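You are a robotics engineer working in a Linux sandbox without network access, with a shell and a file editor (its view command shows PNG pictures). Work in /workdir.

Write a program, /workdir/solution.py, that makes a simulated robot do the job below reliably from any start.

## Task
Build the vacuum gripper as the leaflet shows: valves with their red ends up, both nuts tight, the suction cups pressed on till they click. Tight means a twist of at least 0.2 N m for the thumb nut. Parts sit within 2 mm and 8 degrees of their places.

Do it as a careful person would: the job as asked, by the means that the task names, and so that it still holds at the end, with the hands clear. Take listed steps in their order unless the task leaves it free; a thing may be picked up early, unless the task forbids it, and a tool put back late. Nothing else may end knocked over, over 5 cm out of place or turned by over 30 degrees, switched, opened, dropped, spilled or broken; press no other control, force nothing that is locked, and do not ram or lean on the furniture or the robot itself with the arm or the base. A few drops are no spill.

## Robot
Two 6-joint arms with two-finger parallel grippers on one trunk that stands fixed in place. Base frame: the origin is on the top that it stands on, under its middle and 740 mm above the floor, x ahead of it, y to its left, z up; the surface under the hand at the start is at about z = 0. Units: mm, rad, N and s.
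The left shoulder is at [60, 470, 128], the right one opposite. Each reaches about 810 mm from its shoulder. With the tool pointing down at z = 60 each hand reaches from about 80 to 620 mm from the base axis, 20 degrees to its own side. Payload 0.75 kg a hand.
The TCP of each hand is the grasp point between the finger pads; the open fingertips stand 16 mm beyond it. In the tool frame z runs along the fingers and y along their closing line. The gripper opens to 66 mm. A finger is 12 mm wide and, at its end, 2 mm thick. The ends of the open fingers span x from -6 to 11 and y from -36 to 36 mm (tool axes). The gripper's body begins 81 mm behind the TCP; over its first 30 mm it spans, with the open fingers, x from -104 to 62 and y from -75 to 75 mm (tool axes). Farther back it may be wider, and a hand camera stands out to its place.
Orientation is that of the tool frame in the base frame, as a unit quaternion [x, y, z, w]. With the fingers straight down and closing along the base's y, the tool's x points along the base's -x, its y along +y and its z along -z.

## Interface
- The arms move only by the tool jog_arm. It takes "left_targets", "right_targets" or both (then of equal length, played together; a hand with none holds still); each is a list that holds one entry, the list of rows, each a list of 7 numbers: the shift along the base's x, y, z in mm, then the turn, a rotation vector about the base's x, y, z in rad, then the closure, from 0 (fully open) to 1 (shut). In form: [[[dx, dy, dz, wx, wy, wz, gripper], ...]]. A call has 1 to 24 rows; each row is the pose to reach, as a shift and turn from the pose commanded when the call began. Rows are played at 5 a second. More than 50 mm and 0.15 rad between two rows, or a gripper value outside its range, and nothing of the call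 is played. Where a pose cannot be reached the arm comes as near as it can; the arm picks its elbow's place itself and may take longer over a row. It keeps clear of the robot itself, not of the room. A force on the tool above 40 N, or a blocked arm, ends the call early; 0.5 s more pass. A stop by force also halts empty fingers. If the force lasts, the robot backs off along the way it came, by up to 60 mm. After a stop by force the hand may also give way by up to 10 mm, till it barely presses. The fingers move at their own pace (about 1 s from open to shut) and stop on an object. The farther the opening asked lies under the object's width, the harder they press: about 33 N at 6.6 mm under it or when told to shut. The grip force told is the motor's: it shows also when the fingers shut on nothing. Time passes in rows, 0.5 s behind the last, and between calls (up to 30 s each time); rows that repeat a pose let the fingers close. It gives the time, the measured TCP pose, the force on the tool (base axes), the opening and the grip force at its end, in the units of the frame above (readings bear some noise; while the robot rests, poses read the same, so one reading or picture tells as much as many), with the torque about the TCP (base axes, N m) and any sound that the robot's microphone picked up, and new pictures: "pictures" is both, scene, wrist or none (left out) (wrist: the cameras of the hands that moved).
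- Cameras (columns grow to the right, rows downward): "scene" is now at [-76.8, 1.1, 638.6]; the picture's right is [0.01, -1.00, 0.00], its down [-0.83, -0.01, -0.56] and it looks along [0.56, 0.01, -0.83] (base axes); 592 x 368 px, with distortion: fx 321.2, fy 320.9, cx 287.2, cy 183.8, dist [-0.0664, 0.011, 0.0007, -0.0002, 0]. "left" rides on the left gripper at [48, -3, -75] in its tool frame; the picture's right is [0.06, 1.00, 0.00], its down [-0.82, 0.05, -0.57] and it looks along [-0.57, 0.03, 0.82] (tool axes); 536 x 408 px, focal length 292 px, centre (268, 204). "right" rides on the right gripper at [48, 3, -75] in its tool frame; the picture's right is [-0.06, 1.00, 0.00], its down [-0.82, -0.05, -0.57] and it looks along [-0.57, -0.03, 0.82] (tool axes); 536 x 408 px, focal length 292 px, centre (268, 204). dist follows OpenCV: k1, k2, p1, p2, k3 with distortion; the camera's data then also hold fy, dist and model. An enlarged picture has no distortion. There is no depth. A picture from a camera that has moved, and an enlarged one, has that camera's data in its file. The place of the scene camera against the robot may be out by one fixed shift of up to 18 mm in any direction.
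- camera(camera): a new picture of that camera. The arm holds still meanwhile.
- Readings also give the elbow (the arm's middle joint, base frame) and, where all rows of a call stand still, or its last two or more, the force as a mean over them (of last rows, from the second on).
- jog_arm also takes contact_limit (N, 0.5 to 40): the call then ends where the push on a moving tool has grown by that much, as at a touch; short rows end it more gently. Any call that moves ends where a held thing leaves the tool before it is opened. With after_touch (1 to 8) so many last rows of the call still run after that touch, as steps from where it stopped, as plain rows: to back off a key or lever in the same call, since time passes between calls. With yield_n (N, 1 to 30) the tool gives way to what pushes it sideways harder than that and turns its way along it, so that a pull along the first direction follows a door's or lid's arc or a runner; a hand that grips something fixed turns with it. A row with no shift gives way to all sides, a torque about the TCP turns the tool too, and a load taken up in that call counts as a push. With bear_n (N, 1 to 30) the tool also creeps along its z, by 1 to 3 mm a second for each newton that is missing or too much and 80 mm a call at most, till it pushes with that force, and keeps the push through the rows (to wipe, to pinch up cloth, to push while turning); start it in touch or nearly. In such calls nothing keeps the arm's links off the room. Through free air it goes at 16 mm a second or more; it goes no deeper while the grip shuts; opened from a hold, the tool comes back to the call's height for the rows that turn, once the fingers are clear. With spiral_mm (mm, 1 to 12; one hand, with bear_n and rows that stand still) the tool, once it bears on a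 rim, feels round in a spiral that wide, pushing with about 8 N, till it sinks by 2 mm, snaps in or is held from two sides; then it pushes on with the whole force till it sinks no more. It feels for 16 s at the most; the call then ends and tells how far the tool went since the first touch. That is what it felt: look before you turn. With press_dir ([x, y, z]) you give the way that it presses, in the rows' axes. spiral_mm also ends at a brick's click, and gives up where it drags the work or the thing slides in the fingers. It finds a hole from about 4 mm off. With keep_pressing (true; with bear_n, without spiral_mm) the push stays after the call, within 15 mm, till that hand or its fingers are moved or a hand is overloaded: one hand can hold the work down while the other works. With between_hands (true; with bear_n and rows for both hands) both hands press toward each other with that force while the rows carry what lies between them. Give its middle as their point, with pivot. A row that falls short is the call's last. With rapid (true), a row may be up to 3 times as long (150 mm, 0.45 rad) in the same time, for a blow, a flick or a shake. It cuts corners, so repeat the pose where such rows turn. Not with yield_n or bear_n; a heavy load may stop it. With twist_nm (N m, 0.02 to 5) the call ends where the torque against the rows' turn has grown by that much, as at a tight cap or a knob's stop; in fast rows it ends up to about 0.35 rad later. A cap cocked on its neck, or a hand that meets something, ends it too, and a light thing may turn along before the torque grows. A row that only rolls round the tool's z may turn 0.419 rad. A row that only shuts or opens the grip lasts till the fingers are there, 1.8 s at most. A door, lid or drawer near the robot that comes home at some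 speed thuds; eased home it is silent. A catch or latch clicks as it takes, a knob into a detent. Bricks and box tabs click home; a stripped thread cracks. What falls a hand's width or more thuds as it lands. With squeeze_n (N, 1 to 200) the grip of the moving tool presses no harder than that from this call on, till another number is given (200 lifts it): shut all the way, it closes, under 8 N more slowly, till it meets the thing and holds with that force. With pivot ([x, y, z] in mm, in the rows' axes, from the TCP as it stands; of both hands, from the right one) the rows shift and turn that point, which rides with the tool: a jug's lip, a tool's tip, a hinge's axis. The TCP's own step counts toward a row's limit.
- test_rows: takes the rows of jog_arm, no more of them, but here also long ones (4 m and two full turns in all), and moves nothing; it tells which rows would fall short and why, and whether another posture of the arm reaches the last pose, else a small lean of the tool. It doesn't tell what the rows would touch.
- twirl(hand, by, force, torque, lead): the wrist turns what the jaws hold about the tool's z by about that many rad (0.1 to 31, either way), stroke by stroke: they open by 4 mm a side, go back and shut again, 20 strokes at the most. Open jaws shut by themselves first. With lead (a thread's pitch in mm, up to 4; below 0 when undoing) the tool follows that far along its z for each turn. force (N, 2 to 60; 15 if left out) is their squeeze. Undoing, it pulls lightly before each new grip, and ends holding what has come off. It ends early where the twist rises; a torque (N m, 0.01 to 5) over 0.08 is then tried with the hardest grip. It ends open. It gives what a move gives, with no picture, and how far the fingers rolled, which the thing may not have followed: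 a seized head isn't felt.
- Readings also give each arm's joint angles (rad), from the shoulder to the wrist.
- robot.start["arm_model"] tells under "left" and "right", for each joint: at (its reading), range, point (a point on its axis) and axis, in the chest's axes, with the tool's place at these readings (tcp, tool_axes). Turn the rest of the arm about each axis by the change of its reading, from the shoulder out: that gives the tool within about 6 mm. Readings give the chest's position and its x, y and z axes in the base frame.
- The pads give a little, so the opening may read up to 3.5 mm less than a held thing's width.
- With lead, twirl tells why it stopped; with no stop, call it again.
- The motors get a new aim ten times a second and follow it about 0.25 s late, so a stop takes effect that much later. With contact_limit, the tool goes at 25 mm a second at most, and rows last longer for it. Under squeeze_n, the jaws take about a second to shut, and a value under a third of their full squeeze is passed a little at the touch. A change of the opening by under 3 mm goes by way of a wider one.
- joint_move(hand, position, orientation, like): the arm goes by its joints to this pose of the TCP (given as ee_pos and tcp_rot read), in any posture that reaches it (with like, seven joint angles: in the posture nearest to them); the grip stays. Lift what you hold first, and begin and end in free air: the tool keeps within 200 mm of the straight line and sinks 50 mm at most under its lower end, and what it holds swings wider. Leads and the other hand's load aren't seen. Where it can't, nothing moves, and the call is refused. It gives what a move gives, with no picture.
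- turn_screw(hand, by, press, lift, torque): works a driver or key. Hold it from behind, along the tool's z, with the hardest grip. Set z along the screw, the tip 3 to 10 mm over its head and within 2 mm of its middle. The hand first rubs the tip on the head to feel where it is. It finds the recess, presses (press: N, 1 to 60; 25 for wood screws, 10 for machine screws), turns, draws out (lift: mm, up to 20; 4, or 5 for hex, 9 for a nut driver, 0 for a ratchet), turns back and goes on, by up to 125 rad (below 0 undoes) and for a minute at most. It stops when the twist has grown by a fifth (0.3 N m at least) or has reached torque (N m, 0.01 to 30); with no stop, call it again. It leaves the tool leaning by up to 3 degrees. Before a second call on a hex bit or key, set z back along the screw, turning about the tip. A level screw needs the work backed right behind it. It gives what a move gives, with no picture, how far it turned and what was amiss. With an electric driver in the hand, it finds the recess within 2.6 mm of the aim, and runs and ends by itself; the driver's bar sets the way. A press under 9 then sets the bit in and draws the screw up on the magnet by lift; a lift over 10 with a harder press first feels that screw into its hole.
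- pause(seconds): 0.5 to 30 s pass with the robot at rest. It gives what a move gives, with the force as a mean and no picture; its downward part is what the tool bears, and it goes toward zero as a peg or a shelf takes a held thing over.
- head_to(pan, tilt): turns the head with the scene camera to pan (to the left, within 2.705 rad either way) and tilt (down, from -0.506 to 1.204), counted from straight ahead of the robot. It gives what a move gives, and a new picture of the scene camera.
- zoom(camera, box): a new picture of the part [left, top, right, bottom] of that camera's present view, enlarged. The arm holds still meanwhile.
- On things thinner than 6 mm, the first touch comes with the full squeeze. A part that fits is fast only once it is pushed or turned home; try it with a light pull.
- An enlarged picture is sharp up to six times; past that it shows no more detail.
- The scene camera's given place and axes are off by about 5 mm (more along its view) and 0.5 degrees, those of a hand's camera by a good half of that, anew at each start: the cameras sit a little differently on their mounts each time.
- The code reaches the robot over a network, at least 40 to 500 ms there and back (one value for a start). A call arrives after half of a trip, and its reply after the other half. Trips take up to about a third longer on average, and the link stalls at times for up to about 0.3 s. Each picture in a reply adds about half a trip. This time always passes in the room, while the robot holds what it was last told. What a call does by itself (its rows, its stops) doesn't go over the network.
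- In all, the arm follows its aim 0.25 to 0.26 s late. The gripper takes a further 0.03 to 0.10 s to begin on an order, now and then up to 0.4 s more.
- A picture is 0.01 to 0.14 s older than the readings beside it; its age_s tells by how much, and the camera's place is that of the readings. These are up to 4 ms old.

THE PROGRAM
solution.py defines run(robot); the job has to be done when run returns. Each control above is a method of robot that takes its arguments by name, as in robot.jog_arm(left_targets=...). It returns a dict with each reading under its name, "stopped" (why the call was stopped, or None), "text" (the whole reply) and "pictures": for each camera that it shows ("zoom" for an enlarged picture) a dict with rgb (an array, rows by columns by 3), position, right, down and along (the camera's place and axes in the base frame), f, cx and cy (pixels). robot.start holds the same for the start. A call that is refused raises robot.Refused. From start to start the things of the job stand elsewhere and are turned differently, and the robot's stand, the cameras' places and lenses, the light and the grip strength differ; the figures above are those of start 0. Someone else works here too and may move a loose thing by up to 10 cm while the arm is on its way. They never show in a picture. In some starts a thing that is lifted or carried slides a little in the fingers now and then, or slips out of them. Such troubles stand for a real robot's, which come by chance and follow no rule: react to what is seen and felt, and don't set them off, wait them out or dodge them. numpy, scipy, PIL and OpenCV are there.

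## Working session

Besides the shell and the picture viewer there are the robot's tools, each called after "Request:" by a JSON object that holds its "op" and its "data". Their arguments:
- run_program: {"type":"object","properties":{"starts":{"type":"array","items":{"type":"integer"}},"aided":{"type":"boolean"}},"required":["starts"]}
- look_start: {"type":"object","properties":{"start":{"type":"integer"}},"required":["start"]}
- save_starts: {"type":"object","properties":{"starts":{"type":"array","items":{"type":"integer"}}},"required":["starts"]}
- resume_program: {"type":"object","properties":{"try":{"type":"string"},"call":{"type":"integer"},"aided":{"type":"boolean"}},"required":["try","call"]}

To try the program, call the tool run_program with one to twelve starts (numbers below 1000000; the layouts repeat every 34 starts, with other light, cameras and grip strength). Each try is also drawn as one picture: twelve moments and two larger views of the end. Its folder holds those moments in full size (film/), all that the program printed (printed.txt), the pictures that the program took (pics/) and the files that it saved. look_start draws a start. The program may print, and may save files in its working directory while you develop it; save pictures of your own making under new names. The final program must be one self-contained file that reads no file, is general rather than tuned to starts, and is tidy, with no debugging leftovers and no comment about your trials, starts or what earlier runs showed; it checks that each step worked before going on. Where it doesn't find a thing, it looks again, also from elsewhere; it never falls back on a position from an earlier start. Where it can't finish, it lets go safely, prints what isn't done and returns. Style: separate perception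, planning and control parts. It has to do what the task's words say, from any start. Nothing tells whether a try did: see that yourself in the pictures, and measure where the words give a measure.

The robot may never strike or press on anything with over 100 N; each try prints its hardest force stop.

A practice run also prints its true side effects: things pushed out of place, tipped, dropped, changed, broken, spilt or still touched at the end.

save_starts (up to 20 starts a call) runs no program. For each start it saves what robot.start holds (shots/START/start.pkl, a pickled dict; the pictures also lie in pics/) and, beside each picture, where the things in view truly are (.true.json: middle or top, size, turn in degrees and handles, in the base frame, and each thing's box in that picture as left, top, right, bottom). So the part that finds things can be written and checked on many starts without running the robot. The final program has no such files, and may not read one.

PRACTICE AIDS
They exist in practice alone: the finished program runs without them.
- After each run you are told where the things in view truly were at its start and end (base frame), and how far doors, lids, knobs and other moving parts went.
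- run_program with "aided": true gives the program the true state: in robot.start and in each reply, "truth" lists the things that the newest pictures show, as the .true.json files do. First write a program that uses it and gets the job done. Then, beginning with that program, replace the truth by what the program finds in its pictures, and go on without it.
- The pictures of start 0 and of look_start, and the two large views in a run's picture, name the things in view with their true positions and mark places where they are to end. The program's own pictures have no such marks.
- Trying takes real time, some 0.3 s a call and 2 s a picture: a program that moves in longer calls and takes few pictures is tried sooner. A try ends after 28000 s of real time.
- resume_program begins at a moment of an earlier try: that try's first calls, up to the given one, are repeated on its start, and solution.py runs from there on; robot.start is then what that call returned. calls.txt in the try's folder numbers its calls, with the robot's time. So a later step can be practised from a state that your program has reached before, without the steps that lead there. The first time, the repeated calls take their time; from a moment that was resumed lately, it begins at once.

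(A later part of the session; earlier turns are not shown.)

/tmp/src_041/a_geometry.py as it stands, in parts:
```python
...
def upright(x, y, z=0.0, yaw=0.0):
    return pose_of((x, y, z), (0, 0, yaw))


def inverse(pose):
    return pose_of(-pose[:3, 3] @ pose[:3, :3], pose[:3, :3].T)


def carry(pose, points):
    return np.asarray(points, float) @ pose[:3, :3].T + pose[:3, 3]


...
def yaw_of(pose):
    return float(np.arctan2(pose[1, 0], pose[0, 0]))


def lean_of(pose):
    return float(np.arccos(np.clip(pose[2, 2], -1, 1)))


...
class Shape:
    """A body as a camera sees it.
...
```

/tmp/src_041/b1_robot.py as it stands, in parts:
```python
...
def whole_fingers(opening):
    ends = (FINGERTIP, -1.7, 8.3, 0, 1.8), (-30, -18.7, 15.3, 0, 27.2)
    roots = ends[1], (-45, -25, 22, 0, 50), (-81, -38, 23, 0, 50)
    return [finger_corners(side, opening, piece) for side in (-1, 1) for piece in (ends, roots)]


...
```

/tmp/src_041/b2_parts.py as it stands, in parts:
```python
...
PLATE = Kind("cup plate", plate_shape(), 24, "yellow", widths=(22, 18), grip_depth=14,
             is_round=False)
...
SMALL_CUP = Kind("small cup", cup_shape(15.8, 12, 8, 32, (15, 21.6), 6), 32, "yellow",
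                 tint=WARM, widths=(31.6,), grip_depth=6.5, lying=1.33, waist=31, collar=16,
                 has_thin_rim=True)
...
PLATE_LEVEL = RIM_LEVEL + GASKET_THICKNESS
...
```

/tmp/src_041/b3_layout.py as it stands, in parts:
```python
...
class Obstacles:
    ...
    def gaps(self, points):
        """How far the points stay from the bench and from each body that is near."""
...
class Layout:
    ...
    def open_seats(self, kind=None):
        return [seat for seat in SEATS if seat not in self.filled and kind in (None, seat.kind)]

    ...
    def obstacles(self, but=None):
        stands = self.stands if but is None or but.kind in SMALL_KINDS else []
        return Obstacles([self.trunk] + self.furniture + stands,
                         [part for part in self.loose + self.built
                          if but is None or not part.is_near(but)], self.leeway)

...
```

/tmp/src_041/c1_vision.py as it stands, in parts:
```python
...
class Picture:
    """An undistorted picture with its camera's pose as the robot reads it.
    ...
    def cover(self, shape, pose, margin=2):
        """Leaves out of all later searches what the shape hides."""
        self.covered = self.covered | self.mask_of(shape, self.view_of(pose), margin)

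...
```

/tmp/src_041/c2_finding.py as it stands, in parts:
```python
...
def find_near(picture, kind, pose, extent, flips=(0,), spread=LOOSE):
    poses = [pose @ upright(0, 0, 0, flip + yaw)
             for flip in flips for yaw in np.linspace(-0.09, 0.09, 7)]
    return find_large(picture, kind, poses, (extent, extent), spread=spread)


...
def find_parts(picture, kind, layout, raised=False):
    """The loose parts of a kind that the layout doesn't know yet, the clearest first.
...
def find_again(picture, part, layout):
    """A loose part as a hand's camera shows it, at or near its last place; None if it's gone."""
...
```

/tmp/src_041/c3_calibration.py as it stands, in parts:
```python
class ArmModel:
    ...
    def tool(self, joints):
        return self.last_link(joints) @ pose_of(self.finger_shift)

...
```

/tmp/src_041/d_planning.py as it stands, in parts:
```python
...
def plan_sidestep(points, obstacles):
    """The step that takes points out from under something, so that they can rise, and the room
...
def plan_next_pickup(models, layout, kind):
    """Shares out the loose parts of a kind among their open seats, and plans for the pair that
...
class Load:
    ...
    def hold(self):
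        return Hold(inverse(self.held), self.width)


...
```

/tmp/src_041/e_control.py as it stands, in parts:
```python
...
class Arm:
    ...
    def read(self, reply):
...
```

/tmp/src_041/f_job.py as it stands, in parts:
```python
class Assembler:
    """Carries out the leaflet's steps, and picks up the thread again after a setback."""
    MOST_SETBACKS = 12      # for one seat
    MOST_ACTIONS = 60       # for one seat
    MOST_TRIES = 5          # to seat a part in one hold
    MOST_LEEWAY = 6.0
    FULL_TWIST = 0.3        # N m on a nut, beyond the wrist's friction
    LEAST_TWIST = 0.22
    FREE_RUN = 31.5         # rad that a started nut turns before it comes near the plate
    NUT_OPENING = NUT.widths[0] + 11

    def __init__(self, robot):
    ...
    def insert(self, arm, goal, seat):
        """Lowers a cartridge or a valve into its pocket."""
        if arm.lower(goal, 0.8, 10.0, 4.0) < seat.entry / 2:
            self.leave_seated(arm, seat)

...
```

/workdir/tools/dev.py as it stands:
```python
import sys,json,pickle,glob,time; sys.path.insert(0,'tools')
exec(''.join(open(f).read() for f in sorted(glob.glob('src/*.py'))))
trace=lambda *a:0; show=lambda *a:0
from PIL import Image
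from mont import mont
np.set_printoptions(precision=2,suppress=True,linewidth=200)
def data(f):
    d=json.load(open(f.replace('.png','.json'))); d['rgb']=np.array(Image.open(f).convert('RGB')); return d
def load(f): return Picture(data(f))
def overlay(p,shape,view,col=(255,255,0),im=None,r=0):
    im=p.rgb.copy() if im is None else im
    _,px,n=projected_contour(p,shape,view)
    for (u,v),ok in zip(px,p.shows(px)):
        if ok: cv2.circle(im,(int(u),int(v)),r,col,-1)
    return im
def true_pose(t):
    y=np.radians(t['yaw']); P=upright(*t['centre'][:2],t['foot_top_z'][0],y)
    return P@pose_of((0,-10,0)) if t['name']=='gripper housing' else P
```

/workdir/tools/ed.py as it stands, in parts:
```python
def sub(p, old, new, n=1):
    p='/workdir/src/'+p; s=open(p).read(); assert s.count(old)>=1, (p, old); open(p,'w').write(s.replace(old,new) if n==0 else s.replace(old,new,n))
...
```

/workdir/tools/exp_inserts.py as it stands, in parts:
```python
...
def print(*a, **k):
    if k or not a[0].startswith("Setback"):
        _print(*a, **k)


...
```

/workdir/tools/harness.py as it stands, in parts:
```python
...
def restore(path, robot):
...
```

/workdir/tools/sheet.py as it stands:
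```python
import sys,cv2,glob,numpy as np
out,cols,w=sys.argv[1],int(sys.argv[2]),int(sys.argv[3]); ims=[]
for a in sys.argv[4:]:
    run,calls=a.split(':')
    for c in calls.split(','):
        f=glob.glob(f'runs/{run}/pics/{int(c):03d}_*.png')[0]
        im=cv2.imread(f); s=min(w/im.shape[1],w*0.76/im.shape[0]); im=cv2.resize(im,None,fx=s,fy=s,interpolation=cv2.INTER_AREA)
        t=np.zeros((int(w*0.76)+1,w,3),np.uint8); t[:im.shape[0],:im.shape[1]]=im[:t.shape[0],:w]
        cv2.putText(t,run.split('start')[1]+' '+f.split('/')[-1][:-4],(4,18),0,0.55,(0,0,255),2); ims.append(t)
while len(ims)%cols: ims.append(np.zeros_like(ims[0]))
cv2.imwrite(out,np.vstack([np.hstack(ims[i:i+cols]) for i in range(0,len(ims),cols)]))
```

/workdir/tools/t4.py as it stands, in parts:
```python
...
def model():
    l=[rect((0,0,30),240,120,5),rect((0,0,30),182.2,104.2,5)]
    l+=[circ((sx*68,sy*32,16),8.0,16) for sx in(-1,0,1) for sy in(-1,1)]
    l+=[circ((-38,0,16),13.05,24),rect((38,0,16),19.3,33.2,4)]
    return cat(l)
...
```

View /workdir/v/a.png

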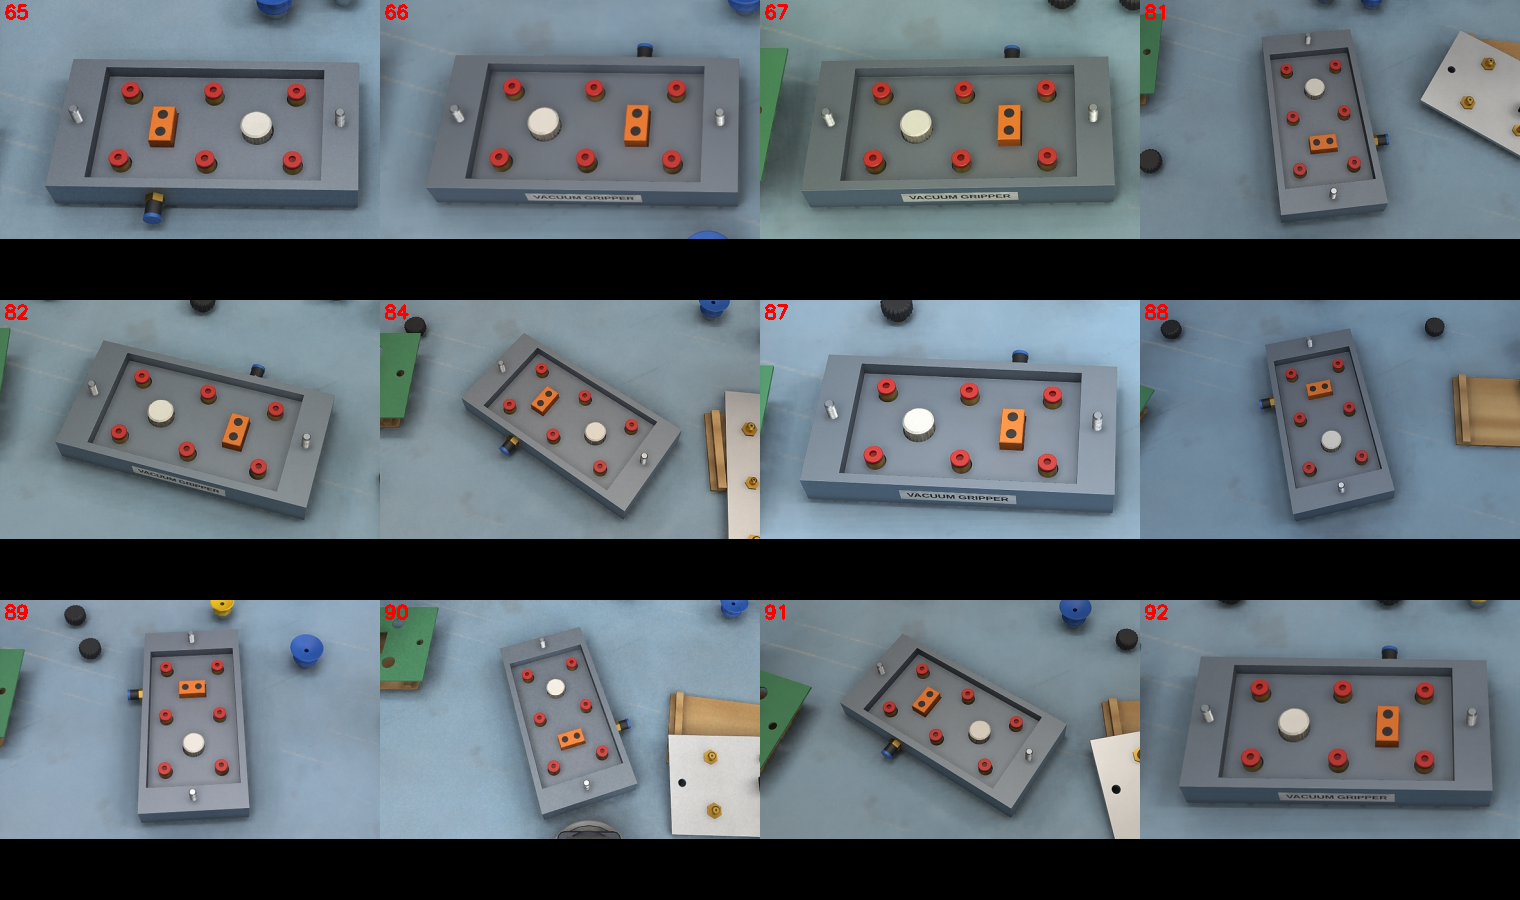

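```bash
cd /workdir && python tools/sheet.py v/b.png 4 400 041_start89:583,603,631,644,647,662,664,677,681,697,712,725,728,738,740,751; python - <<'E'
import re
L=[l.split() for l in open('/workdir/runs/041_start89/calls.txt') if l[0].isdigit()]
print(' '.join(f"{l[0]}:{l[1]}:{l[-1][:3]}" for l in L if 575<int(l[0])<690))
E
```

```text
576:862.8:cam 577:883.4:jog 578:887.3:jog 579:887.5:cam 580:889.6:jog 581:890.9:jog 582:891.8:jog 583:892.8:jog 584:894.1:jog 585:895.3:jog 586:899.6:jog 587:899.9:zoo 588:900.2:zoo 589:900.6:zoo 590:900.9:zoo 591:905.9:jog 592:906.2:cam 593:914.2:jog 594:919.5:jog 595:919.7:cam 596:921.2:jog 597:922.1:jog 598:923.1:jog 599:924.2:jog 600:925.5:jog 601:926.7:jog 602:931.5:jog 603:935.8:jog 604:936.1:zoo 605:936.4:zoo 606:936.8:zoo 607:937.1:zoo 608:942.0:jog 609:942.2:cam 610:950.7:jog 611:950.9:cam 612:952.2:jog 613:953.4:jog 614:954.5:jog 615:955.7:jog 616:956.8:jog 617:957.9:jog 618:962.3:jog 619:962.5:zoo 620:962.8:zoo 621:963.1:zoo 622:963.5:zoo 623:968.2:jog 624:968.4:cam 625:981.2:jog 626:985.3:jog 627:985.5:cam 628:987.0:jog 629:988.1:jog 630:989.0:jog 631:990.4:jog 632:991.5:jog 633:992.6:jog 634:996.8:jog 635:1001.0:jog 636:1001.1:zoo 637:1001.5:zoo 638:1001.8:zoo 639:1002.1:zoo 640:1007.0:jog 641:1007.2:cam 642:1020.2:jog 643:1020.4:cam 644:1022.0:jog 645:1023.2:jog 646:1024.3:jog 647:1025.5:jog 648:1026.7:jog 649:1030.9:jog 650:1031.1:zoo 651:1031.4:zoo 652:1031.7:zoo 653:1032.1:zoo 654:1037.1:jog 655:1037.3:cam 656:1048.5:jog 657:1048.7:cam 658:1050.2:jog 659:1051.3:jog 660:1052.2:jog 661:1053.3:jog 662:1054.5:jog 663:1055.7:jog 664:1060.0:jog 665:1060.2:zoo 666:1060.6:zoo 667:1060.9:zoo 668:1061.2:zoo 669:1066.1:jog 670:1066.3:cam 671:1079.4:jog 672:1083.3:jog 673:1083.5:cam 674:1085.4:jog 675:1086.5:jog 676:1087.5:jog 677:1088.4:jog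 678:1090.5:jog 679:1091.6:jog 680:1097.7:jog 681:1101.4:jog 682:1101.6:cam 683:1105.8:jog 684:1106.0:cam 685:1107.3:jog 686:1108.4:jog 687:1109.5:jog 688:1110.7:jog 689:1111.6:jog
```

View /workdir/v/b.png

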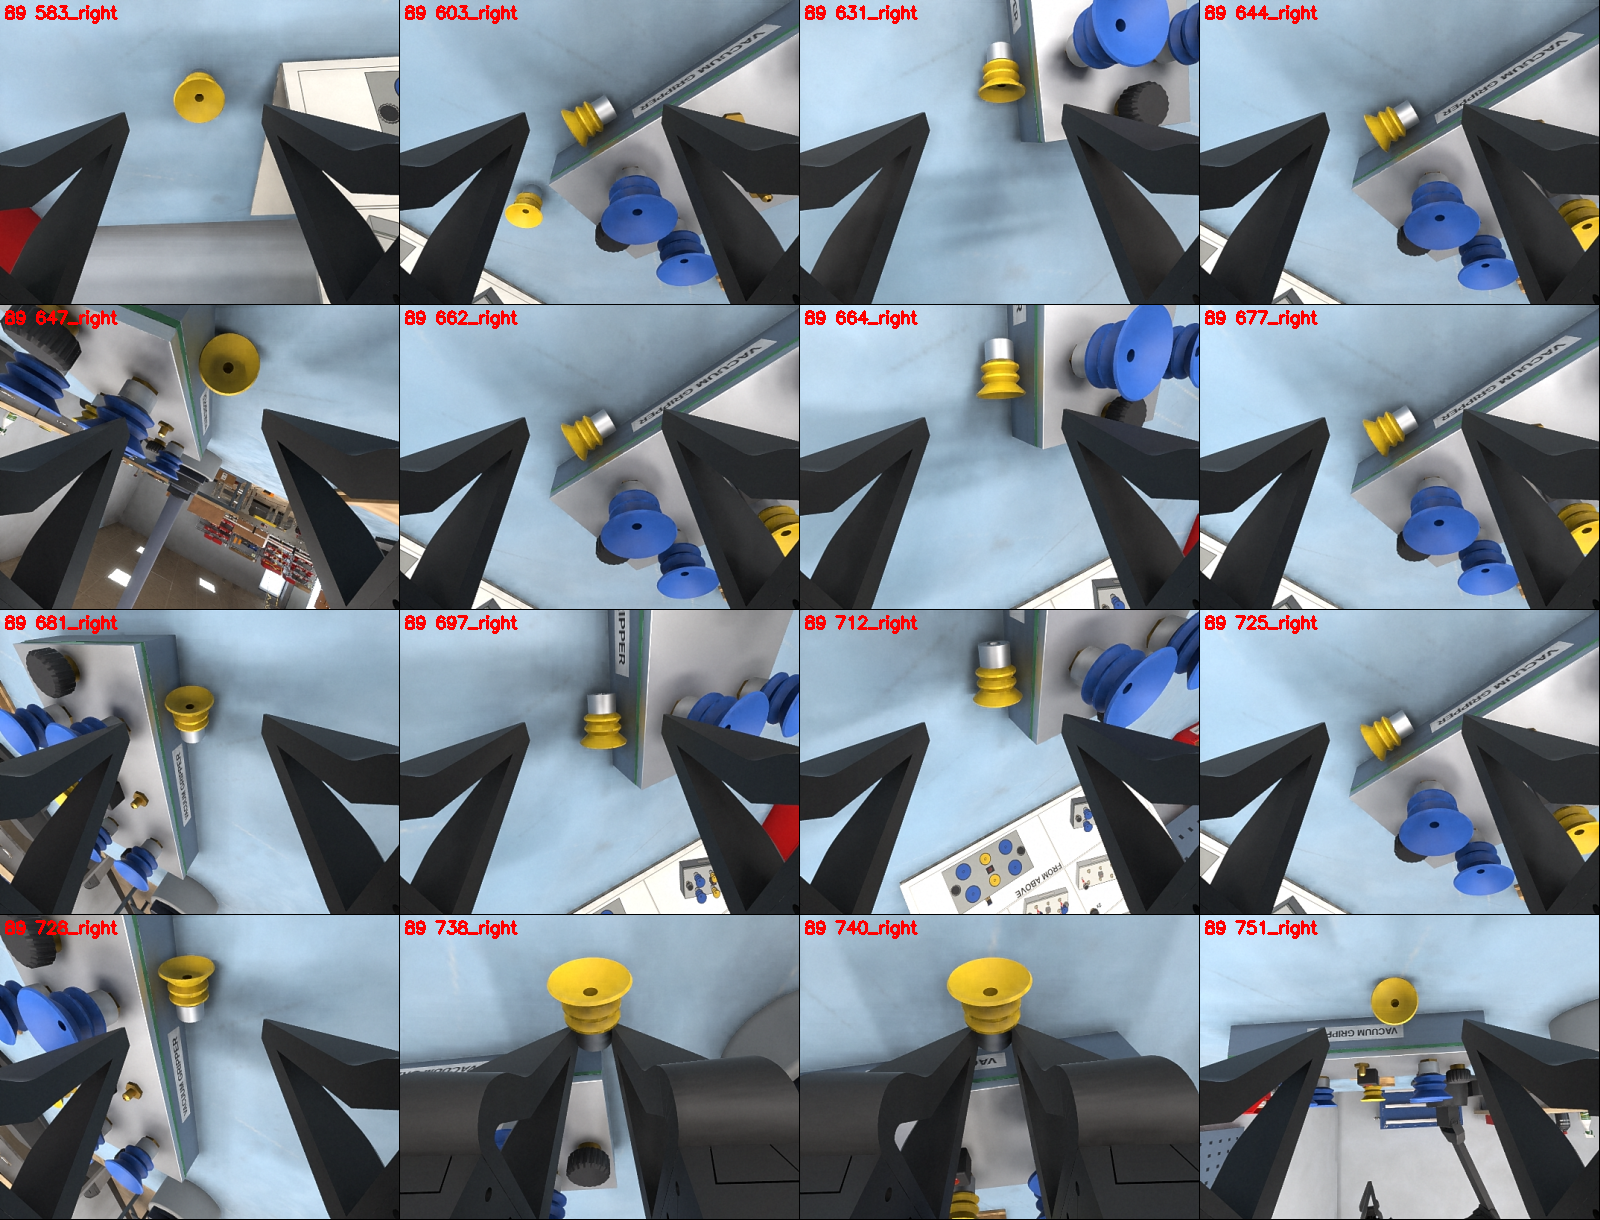

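```bash
cd /workdir && sed -n 1,38p src/d_planning.py; sed -n 58,166p src/d_planning.py
```

```text
# ======================================================================================
# Planning
# ======================================================================================

FINGERS_DOWN = np.diag([-1.0, 1.0, -1.0])
STRETCHES = 0.34, 0.985     # the least and the most, as shares of the straight arm
HOVER = 40.0                # of the hand over the place where it takes a part
FINGER_GAPS = {7.0: 0.0, 4.0: 2.0, 2.5: 6.0}    # on each side of a part to be taken: its cost
SELF_GAP = 11.0             # that the robot keeps between a hand and its own trunk
RELEASE_GAP = 3.0           # on each side of a part that they let go
SEATING_TILT = 0.62         # the most that the fingers lean on a part that goes into its seat
STEEPEST_SLANT = 0.52       # of the line along which the fingers close
TILTS = np.radians([0, 8, -8, 16, -16, 24, -24, 32, -32])
TURNING_TILTS = np.radians(np.outer((40, 47, 62, 75, 90, 105, 120, 135, 142, 180), (1, -1)).ravel())
SIDESTEPS = [about_z(k * np.pi / 4) @ (aside, 0, up)
             for aside in (7, 14, 24) for up in (24, 3) for k in range(8)]


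class Setback(Exception):
    """A step has not gone as planned."""


def tool_down(position, yaw, tilt=0.0):
    """The fingers point down and close across `yaw`; a tilt makes them point along it."""
    return pose_of(position, about_z(yaw) @ FINGERS_DOWN @ about_y(-tilt))


FINGER_POINTS = np.concatenate([surface_points(corners, 6.0) for corners in whole_fingers(0.01)])
BODY_POINTS = np.concatenate([surface_points(corners, 20.0) for corners in HAND_BODY])


def hand_points(opening):
    aside = np.sign(FINGER_POINTS) * (0, min(opening, FULL_OPENING) / 2, 0)
    return np.r_[FINGER_POINTS + aside, BODY_POINTS]


@dataclass
class Hold:
    """One way to hold a part: the tool's pose in the part's frame, the width between the
    fingers, and a cost if they hold it less surely."""
    tool: np.ndarray
    width: float
    cost: float = 0.0

    @property
    def tilt(self):
        return np.pi - lean_of(self.tool)


def top_holds(kind):
    """The holds in which a part can go into its seat. The gasket may lie flat on something."""
    depths = (kind.grip_depth, 5.0, 2.5) if kind is GASKET else (kind.grip_depth,)
    for depth, tilt, (side, width) in itertools.product(depths, TILTS, enumerate(kind.widths)):
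        level = kind.height - depth + 4 * abs(np.sin(tilt))
        aside = (kind is not NUT) * PAD_MIDDLE + 4 * np.sin(tilt)
        yield Hold(tool_down((0, 0, level), np.pi / 2 * (1 - side), tilt)
                   @ pose_of((-aside, 0, -FINGERTIP)), width, 2 * (kind.grip_depth - depth))


def side_holds(kind, tilts, near_ends=False):
    """The fingers lean far on a part, and take it by its waist, its collar or near an end."""
    levels = {kind.waist: 0.0} | ({4.0: 3.0, kind.height - 4: 3.0} if near_ends else {})
    grips = [(level, side, width, cost) for level, cost in levels.items()
             for side, width in enumerate(kind.widths)]
    for tilt in tilts:
        by_collar = [(3.5, 0, kind.collar, 0.0)] if kind.collar and abs(tilt) > 1 else []
        for level, side, width, cost in grips + by_collar:
            tool = tool_down((0, 0, level), np.pi / 2 * (1 - side), tilt)
            beyond = min(0.25 * min(width, *kind.widths), 9)
            yield Hold(tool @ pose_of((-PAD_MIDDLE, 0, beyond - FINGERTIP)), width, cost)
            if beyond > 4:
                yield Hold(tool @ pose_of((-PAD_MIDDLE, 0, 3 - FINGERTIP)), width, cost + 2.5)


def end_holds(kind):
    """The fingers take a lying part by its two ends."""
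    spins = [0] if kind.is_round else np.arange(12) * np.pi / 12
    for spin, side in itertools.product(spins, () if kind.has_thin_rim else (-1, 1)):
        tool = upright(0, 0, kind.height / 2, spin) @ pose_of(turn=(side * np.pi / 2, 0, 0))
        yield Hold(tool @ pose_of((-PAD_MIDDLE, 0, 4 - FINGERTIP)), kind.height)


def like_poses(kind, pose):
    """The poses in which a part looks the same."""
    count = 24 if kind.is_round else 2
    ends = [pose] + [pose @ pose_of((0, 0, kind.height), (np.pi, 0, 0))] * kind.is_reversible
    return [end @ upright(0, 0, 0, 2 * np.pi * k / count) for end in ends for k in range(count)]


def best_stance(model, hold, poses, gap, obstacles, bound=COLLISION, roll=None):
    """The cost and the pose, among the given ones of a part, in which an arm best holds it.
    The hand must be able to rise from there, and should need to turn little from `roll`."""
    options = []
    for pose in poses:
        tool = pose @ hold.tool
        slant = abs(tool[2, 1])
        if slant < STEEPEST_SLANT and tool[2, 2] < -0.55:
            cost = posture_cost(model, shifted(tool, (0, 0, 30))) + 15 * slant
            if cost < bound:
                cost += posture_cost(model, tool)
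            if cost < bound:
                turn = 0 if roll is None else abs(model.joints_for(tool)[5] - roll)
                options.append((cost + 0.2 * turn, pose))
    best, points = (bound, None), hand_points(hold.width + 2 * gap)
    for cost, pose in sorted(options, key=lambda option: option[0]):
        if cost < best[0]:
            cost += obstacles.crowding(carry(pose @ hold.tool, points))
            best = min(best, (cost, pose), key=lambda option: option[0])
    return best


def plan_sidestep(points, obstacles):
    """The step that takes points out from under something, so that they can rise, and the room
    that they have on that way. The step is None if they can rise straight away."""
    def rooms(step):
        way = np.r_[np.linspace(3 * UP, step, 3), np.linspace(step, (*step[:2], HOVER), 9)[1:]]
        return [obstacles.gaps(points + shift).min() for shift in way]

    straight = rooms(3 * UP)
    if min(straight) > min(straight[0], 1.5) - 0.3:
        return None, np.inf
    best = (None, min(straight))
    for step in SIDESTEPS:
        if best[1] < 2.0:
            best = max(best, (step, min(rooms(step)) - 0.03 * length(step[:2])),
                       key=lambda option: option[1])
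    return best


@dataclass
class Stroke:
    """The wrist's roll from `first` to `last` over a stud, and the tool's pose at the first."""
    first: float
    last: float
    tool: np.ndarray

    def at(self, roll):
        return self.tool @ upright(0, 0, 0, roll - self.first)


def nut_grip(layout, seat):
    """Where the grasp point stays while the fingers run a nut down its stud."""
    return carry(layout.assembly @ seat.pose, (0, 0, 11 + FINGERTIP))
```

```bash
cd /workdir && sed -n '197,345p' src/d_planning.py; sed -n '/def reconsider/,/def take/p' src/f_job.py
```

```text
def free_spots(models, layout, part, seat, count=6):
    """Open places on the bench near a part, within easy reach of the arm next to its seat."""
    spots = np.array([(x, y, 10.0) for x in range(90, 520, 25) for y in range(-400, 401, 25)])
    giver, taker = (
        min(models.values(), key=lambda model: length(model.kinematics.shoulder - point))
        for point in (part.middle, (layout.assembly @ seat.pose)[:3, 3]))
    room = layout.obstacles(part).distances(spots)
    costs = [-min(free, 80) / 25 + COLLISION * (free < 35) + length(spot - part.middle) / 250
             + remoteness(giver, spot) + 8 * remoteness(taker, spot)
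             for spot, free in zip(spots, room)]
    chosen = []
    for index in np.argsort(costs):
        spot = spots[index] * (1, 1, 0)
        if (len(chosen) < count and all(length(spot - other) > 50 for other in chosen)
                and all(length((spot - model.kinematics.shoulder)[:2]) > 250
                        for model in models.values())
                and posture_cost(taker, tool_down(spot + 80 * UP, 0.0)) < np.inf):
            chosen.append(spot)
    return chosen


def is_easy_to_turn(model, part, obstacles):
    """Whether the hand can come at a part slantwise to turn it toward standing, with room to
    spare."""
    tilt = np.radians(40 if part.rest == "lying" else 142)
    poses = like_poses(part.kind, part.pose)
    return any(best_stance(model, hold, poses, 8.0, obstacles, 8.0)[1] is not None
               for hold in side_holds(part.kind, (tilt, -tilt)))


def bench_poses(models, kind, lean, rest, spots, obstacles):
    """The poses with a given lean in which to put a part down. It drops from there to the lean
    `rest`, in which it must stand or be easy to turn."""
    poses = []
    for spot, (pose, resting) in itertools.product(
            spots, zip(leaning_poses(kind, lean), itertools.cycle(leaning_poses(kind, rest)))):
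        part = Part(kind, shifted(resting, spot))
        if rest == 0 or any(is_easy_to_turn(model, part, obstacles) for model in models.values()):
            poses += like_poses(kind, shifted(pose, spot))
    return poses


def destinations(models, layout, part, seat):
    """Where a part may go next, best first: to its seat, or to the bench for a new hold.
    Each is a function that gives the part's poses there for an arm and a hold."""
    yield partial(seated_poses, layout=layout, seat=seat)
    kind = part.kind
    if kind in SMALL_KINDS:
        spots, obstacles = free_spots(models, layout, part, seat), layout.obstacles(part)
        for lean, rest in (0, 0), (0.2, 0), (kind.lying,) * 2, (1.85, kind.lying), (np.pi, np.pi):
            poses = bench_poses(models, kind, lean, rest, spots, obstacles)
            yield lambda model, hold, poses=poses: poses


@dataclass(eq=False)
class Pickup:
    """How an arm takes a part, which it sees as having the pose `source`, for a seat."""
    arm: str
    part: Part
    source: np.ndarray
    hold: Hold
    gap: float
    seat: Seat

    @property
    def tool(self):
        return self.source @ self.hold.tool

    @property
    def open_hand(self):
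        return carry(self.tool, hand_points(self.hold.width + 2 * self.gap))


def is_untried(tool, layout):
    return not any(is_close(tool, failed, 12, 0.3) for failed in layout.failed_grips)


def is_workable(pickup, layout):
    """Whether the hand can get to the part, shut on it and bring it away."""
    part, obstacles = pickup.part, layout.obstacles(pickup.part)
    shut = carry(pickup.tool, hand_points(pickup.hold.width))
    from_trunk = Obstacles([layout.trunk], []).distances(pickup.open_hand).min()
    if min(obstacles.gaps(shut).min() - 0.3, (from_trunk - SELF_GAP) / 2) < -layout.leeway:
        return False
    loaded = np.r_[shut, carry(pickup.source, part.kind.shape.skin)]
    return part.kind not in SMALL_KINDS or (
        plan_sidestep(pickup.open_hand, layout.obstacles())[1] > 0.3 - layout.leeway
        and plan_sidestep(loaded, obstacles)[1] > -1.0 - layout.leeway)


def plan_pickup(models, layout, part, seat):
    """The best way to take a part on toward its seat; None if there is none."""
    kind, obstacles = part.kind, layout.obstacles(part)
    sources = like_poses(kind, shifted(part.pose, max(-part.foot, 0) * UP))
    holds = list(top_holds(kind))
    if kind in SMALL_KINDS:
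        near_ends = kind in INSERTS and layout.bears(part)
        holds += [*side_holds(kind, TURNING_TILTS, near_ends), *end_holds(kind)]
    stances = []
    for hold in holds:
        untried = [pose for pose in sources if is_untried(pose @ hold.tool, layout)]
        for name, gap in itertools.product(models, FINGER_GAPS):
            cost, source = best_stance(models[name], hold, untried, gap, obstacles)
            if source is not None:
                lean = max(np.pi - lean_of(source @ hold.tool), min(hold.tilt, SEATING_TILT))
                stances.append((cost + hold.cost + 5 * lean + FINGER_GAPS[gap],
                                Pickup(name, part, source, hold, gap, seat)))
    stances.sort(key=lambda stance: stance[0])
    workable = cache(partial(is_workable, layout=layout))
    for targets in destinations(models, layout, part, seat):
        bound, best = COLLISION, None
        for cost, pickup in stances:
            if cost < bound:
                model = models[pickup.arm]
                placing, target = best_stance(
                    model, pickup.hold, targets(model, pickup.hold), RELEASE_GAP, obstacles,
                    bound - cost, model.joints_for(pickup.tool)[5])
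                if target is not None and workable(pickup):
                    bound, best = cost + placing, pickup
        if best is not None:
            return best
    return None


def plan_next_pickup(models, layout, kind):
    """Shares out the loose parts of a kind among their open seats, and plans for the pair that
    needs the longest reach. Parts that rest on the assembly come before all others.
    None if no hand can take any."""
    parts, seats = [part for part in layout.loose if part.kind is kind], layout.open_seats(kind)
    places = [(layout.assembly @ seat.pose)[:3, 3] for seat in seats]
    effort = np.array([[min(remoteness(model, part.middle) + remoteness(model, place)
                            for model in models.values()) for place in places] for part in parts])
    blocks = np.array([[length((part.middle - place)[:2]) < 25 for place in places]
                       for part in parts])
    pairs = sorted(zip(*linear_sum_assignment(effort - 100 * blocks)),
                   key=lambda pair: -effort[pair])
    first = [(row, column) for row, column in pairs if layout.bears(parts[row])]
    for row, column in first or pairs:
        pickup = plan_pickup(models, layout, parts[row], seats[column])
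        if pickup is not None:
            return pickup
    return None


def plan_hover(model, layout, pickup):
    """Where the open hand waits over a part: if there is room, back along its fingers, so that
    its camera has the part in full view."""
    above = shifted(pickup.tool, HOVER * UP)
    back = shifted(above, -1.25 * HOVER * above[:3, 2] * (1, 1, 0))
    def reconsider(self, parts):
        """For parts that no hand can take: a closer look, then less room for the hand."""
        unsure = [part for part in parts if not part.seen_closely]
        if unsure:
            self.look_at(unsure[0])
        elif self.layout.leeway < self.MOST_LEEWAY:
            self.layout.leeway += self.MOST_LEEWAY / 4
            trace("LEEWAY", self.layout.leeway)
        else:
            self.layout.failed_grips.clear()
            raise Setback(f"no hand can take the {parts[0].kind.name} where it is")

    def go_for(self, arm, plan):
        cell, kind, self.last_seen = self.cell, plan.part.kind, plan.part.middle
        trace("FETCH", kind.name, plan.arm, "tilt %.0f" % np.degrees(plan.hold.tilt), plan.hold.width, plan.gap, plan.part.rest, plan.part.middle.round(), "seat", plan.seat.pose[:2, 3])
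        arm.set_opening(FULL_OPENING)
        cell.travel(arm, plan_hover(arm.model, self.layout, plan))
        part = cell.inspect(plan.part, arm.look())
        source = min(like_poses(kind, part.pose),
                     key=lambda pose: length(difference(pose, plan.source)[3:]))
        trace("   seen", difference(source, plan.source) * [1, 1, 1, 57, 57, 57], part.rest, part.score)
        if is_close(source, plan.source, 8, 0.25):
            self.take(arm, replace(plan, part=part, source=source))

    def look_at(self, part):
        self.last_seen = part.middle
        picture = self.cell.view_of(part.middle, 65 if part.kind in SMALL_KINDS else 110)
        self.cell.inspect(part, picture)

    def take(self, arm, plan):
```

```bash
cd /workdir && grep -n "^class Obstacles" -A48 src/b3_layout.py; grep -n "^COLLISION" src/*.py; ls -d runs/036*; grep -n "FETCH small cup" runs/036_start29/log.txt | cut -c1-100; grep -n "^def find_again" -A22 src/c2_finding.py; grep -n "^def whole_fingers" -B3 -A16 src/b1_robot.py
```

```text
42:class Obstacles:
43-    """The bodies that a hand has to keep off, or may graze by `leeway`."""
44-    ENOUGH = 20.0
45-
46-    def __init__(self, shapes, parts, leeway=0.0):
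47-        self.leeway = leeway
48-        placed = [(solid, np.eye(4)) for shape in shapes for solid in shape.solids]
49-        placed += [(solid, part.pose) for part in parts for solid in part.kind.shape.solids]
50-        self.planes = [solid.planes @ inverse(pose) for solid, pose in placed]
51-        corners = [carry(pose, solid.corners) for solid, pose in placed]
52-        self.low = np.reshape([body.min(axis=0) for body in corners], (-1, 3)) - self.ENOUGH
53-        self.high = np.reshape([body.max(axis=0) for body in corners], (-1, 3)) + self.ENOUGH
54-
55-    def gaps(self, points):
56-        """How far the points stay from the bench and from each body that is near."""
57-        points = np.ascontiguousarray(points.T)
58-        gaps = [points[2].min() + 0.5]
59-        overlaps = (self.low < points.max(axis=1)) & (self.high > points.min(axis=1))
60-        for index in np.flatnonzero(overlaps.all(axis=1)):
61-            inside = (points > self.low[index, :, None]) & (points < self.high[index, :, None])
62-            near, planes = points[:, inside.all(axis=0)], self.planes[index]
63-            if near.size:
64-                gaps.append((planes[:, :3] @ near + planes[:, 3:]).max(axis=0).min())
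65-        return np.minimum(gaps, self.ENOUGH)
66-
67-    def crowding(self, points):
68-        gaps = self.gaps(points)
69-        return float(0.03 * (self.ENOUGH - gaps).sum() + 0.6 * np.maximum(6 - gaps, 0).sum()
70-                     + COLLISION * (gaps[0] < 0.3 or gaps.min() < 0.3 - self.leeway))
71-
72-    def distances(self, points):
73-        """Signed distance of each point from the bodies; a little short beside their edges."""
74-        each = [(points @ planes[:, :3].T + planes[:, 3]).max(axis=1) for planes in self.planes]
75-        return np.min(each + [np.full(len(points), np.inf)], axis=0)
76-
77-
78-class Relief:
79-    """The height of what stands on each square millimetre of the bench. Of bodies that overlap,
80-    the last counts."""
81-    CORNER, SIZE = np.array([-200, -800]), np.array([1100, 1600])
82-
83-    def __init__(self, bodies):
84-        self.heights = np.zeros(self.SIZE[::-1], np.float32)
85-        for corners in bodies:
86-            outline = cv2.convexHull(np.round(corners[:, :2] - self.CORNER).astype(np.int32))
87-            cv2.fillConvexPoly(self.heights, outline, float(corners[:, 2].max()))
88-
89-    def supports(self, points):
90-        """How far each set of points would have to rise to rest on top."""
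src/b3_layout.py:39:COLLISION = 100.0   # the cost of touching something
runs/036_start21
runs/036_start29
runs/036_start31
362: 726.5 #555 FETCH small cup right tilt 8 31.6 7.0 upright [ 429. -177.   16.] seat [ 0. 32.]
381: 754.9 #579 FETCH small cup right tilt 0 31.6 7.0 upright [ 378. -104.   16.] seat [  0. -32.]
504:def find_again(picture, part, layout):
505-    """A loose part as a hand's camera shows it, at or near its last place; None if it's gone."""
506-    kind = part.kind
507-    if kind not in SMALL_KINDS:
508-        fit = find_leaning(picture, kind, part.pose, 20)
509-        show("sight " + kind.name, picture, (kind.shape, fit.view))
510-        trace("   refined", fit.matched, fit.visible)
511-        return Part(kind, picture.pose @ fit.view, fit.share, True) if is_sure(fit) else None
512-    search = Search(clear_view(picture, kind, layout), kind, layout.reliefs())
513-    bodies = layout.bodies()
514-    best = search.refined(part, bodies)
515-    if best.score < CLEAR - 0.12 * part.seen_closely:
516-        sightings = sorted(find_parts(picture, kind, layout, raised=True),
517-                           key=lambda other: length(other.middle - part.middle))
518-        for other in sightings[:3]:
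519-            if best.score < 0.55 or length((other.middle - part.middle)[:2]) < 20:
520-                room = layout.obstacles().distances(other.middle[None])[0]
521-                examined = search.examine(other, bodies, may_lean=room < 0.8 * kind.height)
522-                best = best_first((best, examined))[0]
523-    show("sight " + kind.name, search.picture, (kind.shape, best.fit.view))
524-    trace("   refined", (best.middle - part.middle), "lean %.0f" % np.degrees(lean_of(best.pose)), best.fit.matched, best.fit.visible, np.array(best.terms), best.score)
525-    return best if best.score > 0.55 else None
526-
87-    return [finger_corners(side, opening, sections) for side in (-1, 1)]
88-
89-
90:def whole_fingers(opening):
91-    ends = (FINGERTIP, -1.7, 8.3, 0, 1.8), (-30, -18.7, 15.3, 0, 27.2)
92-    roots = ends[1], (-45, -25, 22, 0, 50), (-81, -38, 23, 0, 50)
93-    return [finger_corners(side, opening, piece) for side in (-1, 1) for piece in (ends, roots)]
94-
95-
96-HAND_BODY = (block(-5, 0, 66, 150, -111, -81), block(-66, 0, 76, 50, -111, -81),
97-             block(-95, 0, 90, 50, -180, -100), block(0, 0, 90, 90, -200, -111),
98-             block(45, 0, 34, 34, -111, -72))
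99-
100-
101-def trunk_shape(shoulders):
102-    """The post that bears the head, and the feet of the arms."""
103-    bulk = [turned([(49, 0), (49, 45)], count=12), turned([(42, 45), (31, 105)], count=12),
104-            np.r_[ring(0, 0, 105, 19, 12), ring(-105, 0, 500, 19, 12)]]
105-    for x, y, _ in shoulders:
106-        bulk += [np.r_[block(x, y, 210, 88, 0, 11), block(x, y, 88, 210, 0, 11)],
```

```bash
cd /workdir && cat > tools/t8.py <<'E'
exec(open('/workdir/tools/off.py').read())
trace=lambda *a:0
job=restore('runs/036_start21/state_%d.pkl'%max(int(l.split('#')[1].split()[0]) for l in open('runs/036_start21/log.txt') if 'FETCH small cup' in l),None)
L=job.layout; M=job.cell.models
print(L.assembly[:3,3],np.degrees(yaw_of(L.assembly)),[s.kind.name for s in L.open_seats()])
run='041_start89'
rel=[]
for n in ('603_right','631_right','681_right','697_right'):
    p=Picture(data(f'runs/{run}/pics/{n}.png'),load(f'runs/{run}/pics/000_right.png').tone)
    g=L.assembly@upright(0,0,PLATE_LEVEL)
    fit=find_near(p,PLATE,g,25,spread=(8,8,8,0.06,0.06,0.08))
    p.pose=g@inverse(fit.view); p.cover(Shape(whole_fingers(67)),p.read_pose@inverse(job.cell.arms['right'].model.read_mount),0) if 0 else 0
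    L.loose=[]
    parts=find_parts(p,SMALL_CUP,L,raised=True); c=parts[0]
    c=find_again(p,c,L)
    r=inverse(L.assembly)@c.pose; print(n,fit.matched,fit.visible,c.rest,round(c.score,2),carry(inverse(L.assembly),c.middle).round(1),r[:3,2].round(2)); rel.append(c)
import pickle
for c in rel[:2]:
  L.loose=[c]; L.failed_grips=[]; L.leeway=0; c.seen_closely=True
  for k in range(9):
    pl=plan_next_pickup(M,L,SMALL_CUP)
    if pl is None: L.leeway+=1.5; print('leeway',L.leeway); continue
    ob=L.obstacles(c)
    side,room=plan_sidestep(pl.open_hand,L.obstacles())
    print(pl.arm,'tilt %.0f'%np.degrees(pl.hold.tilt),'w',pl.hold.width,'gap',pl.gap,'lean %.0f'%(180-np.degrees(lean_of(pl.tool))),'slant %.2f'%pl.tool[2,1],'open',np.sort(ob.gaps(pl.open_hand))[:3].round(1),'side',side if side is None else side.round(),round(room,1))
    L.failed_grips.append(pl.tool)
E
time python tools/t8.py
```

```text
[253.98  54.73   0.  ] 2.9981558653867157 ['small cup']
603_right 150 272 upright 0.98 [168.6 -41.8  16.1] [-0. -0.  1.]
631_right 74 155 lying 0.9 [ 67.5 -67.6   4.7] [ 0.97 -0.15  0.21]
681_right 248 433 lying 0.99 [ 70.4 -73.8  13. ] [ 0.96 -0.15  0.24]
697_right 87 164 lying 0.87 [ 72.3 -71.9  11.2] [ 0.96 -0.16  0.23]
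left tilt 8 w 31.6 gap 7.0 lean 8 slant 0.00 open [16.1 17.2 20. ] side None inf
left tilt 16 w 31.6 gap 7.0 lean 16 slant 0.00 open [17.2 20.  20. ] side None inf
left tilt 16 w 31.6 gap 7.0 lean 16 slant -0.00 open [14.3 20.  20. ] side None inf
left tilt 8 w 31.6 gap 7.0 lean 8 slant 0.00 open [11.2 11.3 12.2] side None inf
left tilt 8 w 31.6 gap 7.0 lean 8 slant -0.00 open [12.5 15.5 17.2] side None inf
left tilt 16 w 31.6 gap 7.0 lean 16 slant 0.00 open [12.5 13.  14.7] side None inf
left tilt 24 w 31.6 gap 7.0 lean 24 slant 0.00 open [ 8.3  9.1 11.9] side None inf
left tilt 16 w 31.6 gap 7.0 lean 16 slant -0.00 open [13.2 13.6 15.7] side None inf
left tilt 0 w 31.6 gap 7.0 lean 0 slant 0.00 open [20. 20. 20.] side None inf
leeway 1.5
leeway 3.0
leeway 4.5
right tilt 32 w 31.6 gap 4.0 lean 50 slant -0.43 open [-3.4 -2.7 -2.3] side None -2.9
right tilt 47 w 31.6 gap 7.0 lean 38 slant 0.43 open [-2.8 -2.3 -1.2] side None inf
right tilt 47 w 31.6 gap 7.0 lean 32 slant -0.19 open [-4.  -2.6 -1.7] side None inf
right tilt 62 w 31.6 gap 7.0 lean 19 slant 0.19 open [-2.9 -2.5 -1.1] side None inf
right tilt 62 w 31.6 gap 7.0 lean 29 slant -0.43 open [-2.8 -1.9 -1.4] side None inf
right tilt 75 w 31.6 gap 7.0 lean 26 slant 0.43 open [-2.9 -2.1 -1.4] side None inf
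real	0m42.628s
user	0m42.569s
sys	0m0.109s
```

```bash
cd /workdir && sed -i 's/for c in rel\[:2\]:/for c in [rel[2], replace(rel[2], pose=shifted(rel[2].pose,(0,-1,0)))]:\n  print("foot",c.foot, L.obstacles(c).distances(carry(c.pose,c.kind.shape.skin)).min())/' tools/t8.py && time python tools/t8.py | tail -22
```

```text
681_right 248 433 lying 0.99 [ 70.4 -73.8  13. ] [ 0.96 -0.15  0.24]
697_right 87 164 lying 0.87 [ 72.3 -71.9  11.2] [ 0.96 -0.16  0.23]
foot 1.0358926598045066 0.45467149236729654
leeway 1.5
right tilt 75 w 16 gap 2.5 lean 29 slant 0.49 open [-0.9 -0.9 -0.9] side None inf
right tilt 75 w 16 gap 2.5 lean 29 slant -0.49 open [-0.9 -0.8 -0.5] side None inf
leeway 3.0
right tilt 75 w 31.6 gap 7.0 lean 29 slant 0.49 open [-2.7 -2.5 -1.4] side None inf
leeway 4.5
right tilt 32 w 31.6 gap 4.0 lean 49 slant -0.49 open [-3.7 -1.5 -1.1] side None inf
right tilt 47 w 31.6 gap 7.0 lean 39 slant 0.49 open [-3.  -2.9 -0.7] side None inf
right tilt 47 w 31.6 gap 7.0 lean 32 slant -0.25 open [-3.9 -3.5 -3. ] side None inf
foot 1.0358926598045066 1.4533027111012515
leeway 1.5
right tilt 75 w 16 gap 2.5 lean 29 slant 0.49 open [0.1 0.1 0.1] side [-5. -5. 24.] -0.1
right tilt 75 w 16 gap 2.5 lean 29 slant -0.49 open [-0.   0.1  0.2] side [-5. -5. 24.] -0.2
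leeway 3.0
right tilt 62 w 31.6 gap 2.5 lean 31 slant 0.49 open [-2.3 -1.4 -0.8] side None inf
right tilt 62 w 31.6 gap 2.5 lean 31 slant -0.49 open [-2.4 -1.3 -0.8] side None inf
right tilt 90 w 31.6 gap 2.5 lean 33 slant -0.49 open [-2.5 -2.1 -1. ] side None inf
leeway 4.5
right tilt 32 w 31.6 gap 4.0 lean 49 slant -0.49 open [-3.2 -1.5 -1. ] side None inf
real	1m2.266s
user	1m1.986s
sys	0m0.080s
```

```bash
cd /workdir && python - <<'E'
import sys; sys.path.insert(0,'tools')
from ed import *
sub('f_job.py','MOST_SETBACKS = 12 ','MOST_SETBACKS = 20 ')
sub('f_job.py','MOST_ACTIONS = 60 ','MOST_ACTIONS = 99 ')
E
python tools/final.py solution.py && cp solution.py /tmp/final_042.py && rm -rf /tmp/src_042 && cp -r src /tmp/src_042 && diff /tmp/final_041.py solution.py
```

```text
once: []
attrs never read: set()
undefined: set() 2732 lines
2363,2364c2363,2364
<     MOST_SETBACKS = 12      # for one seat
<     MOST_ACTIONS = 60       # for one seat
---
>     MOST_SETBACKS = 20      # for one seat
>     MOST_ACTIONS = 99       # for one seat
```

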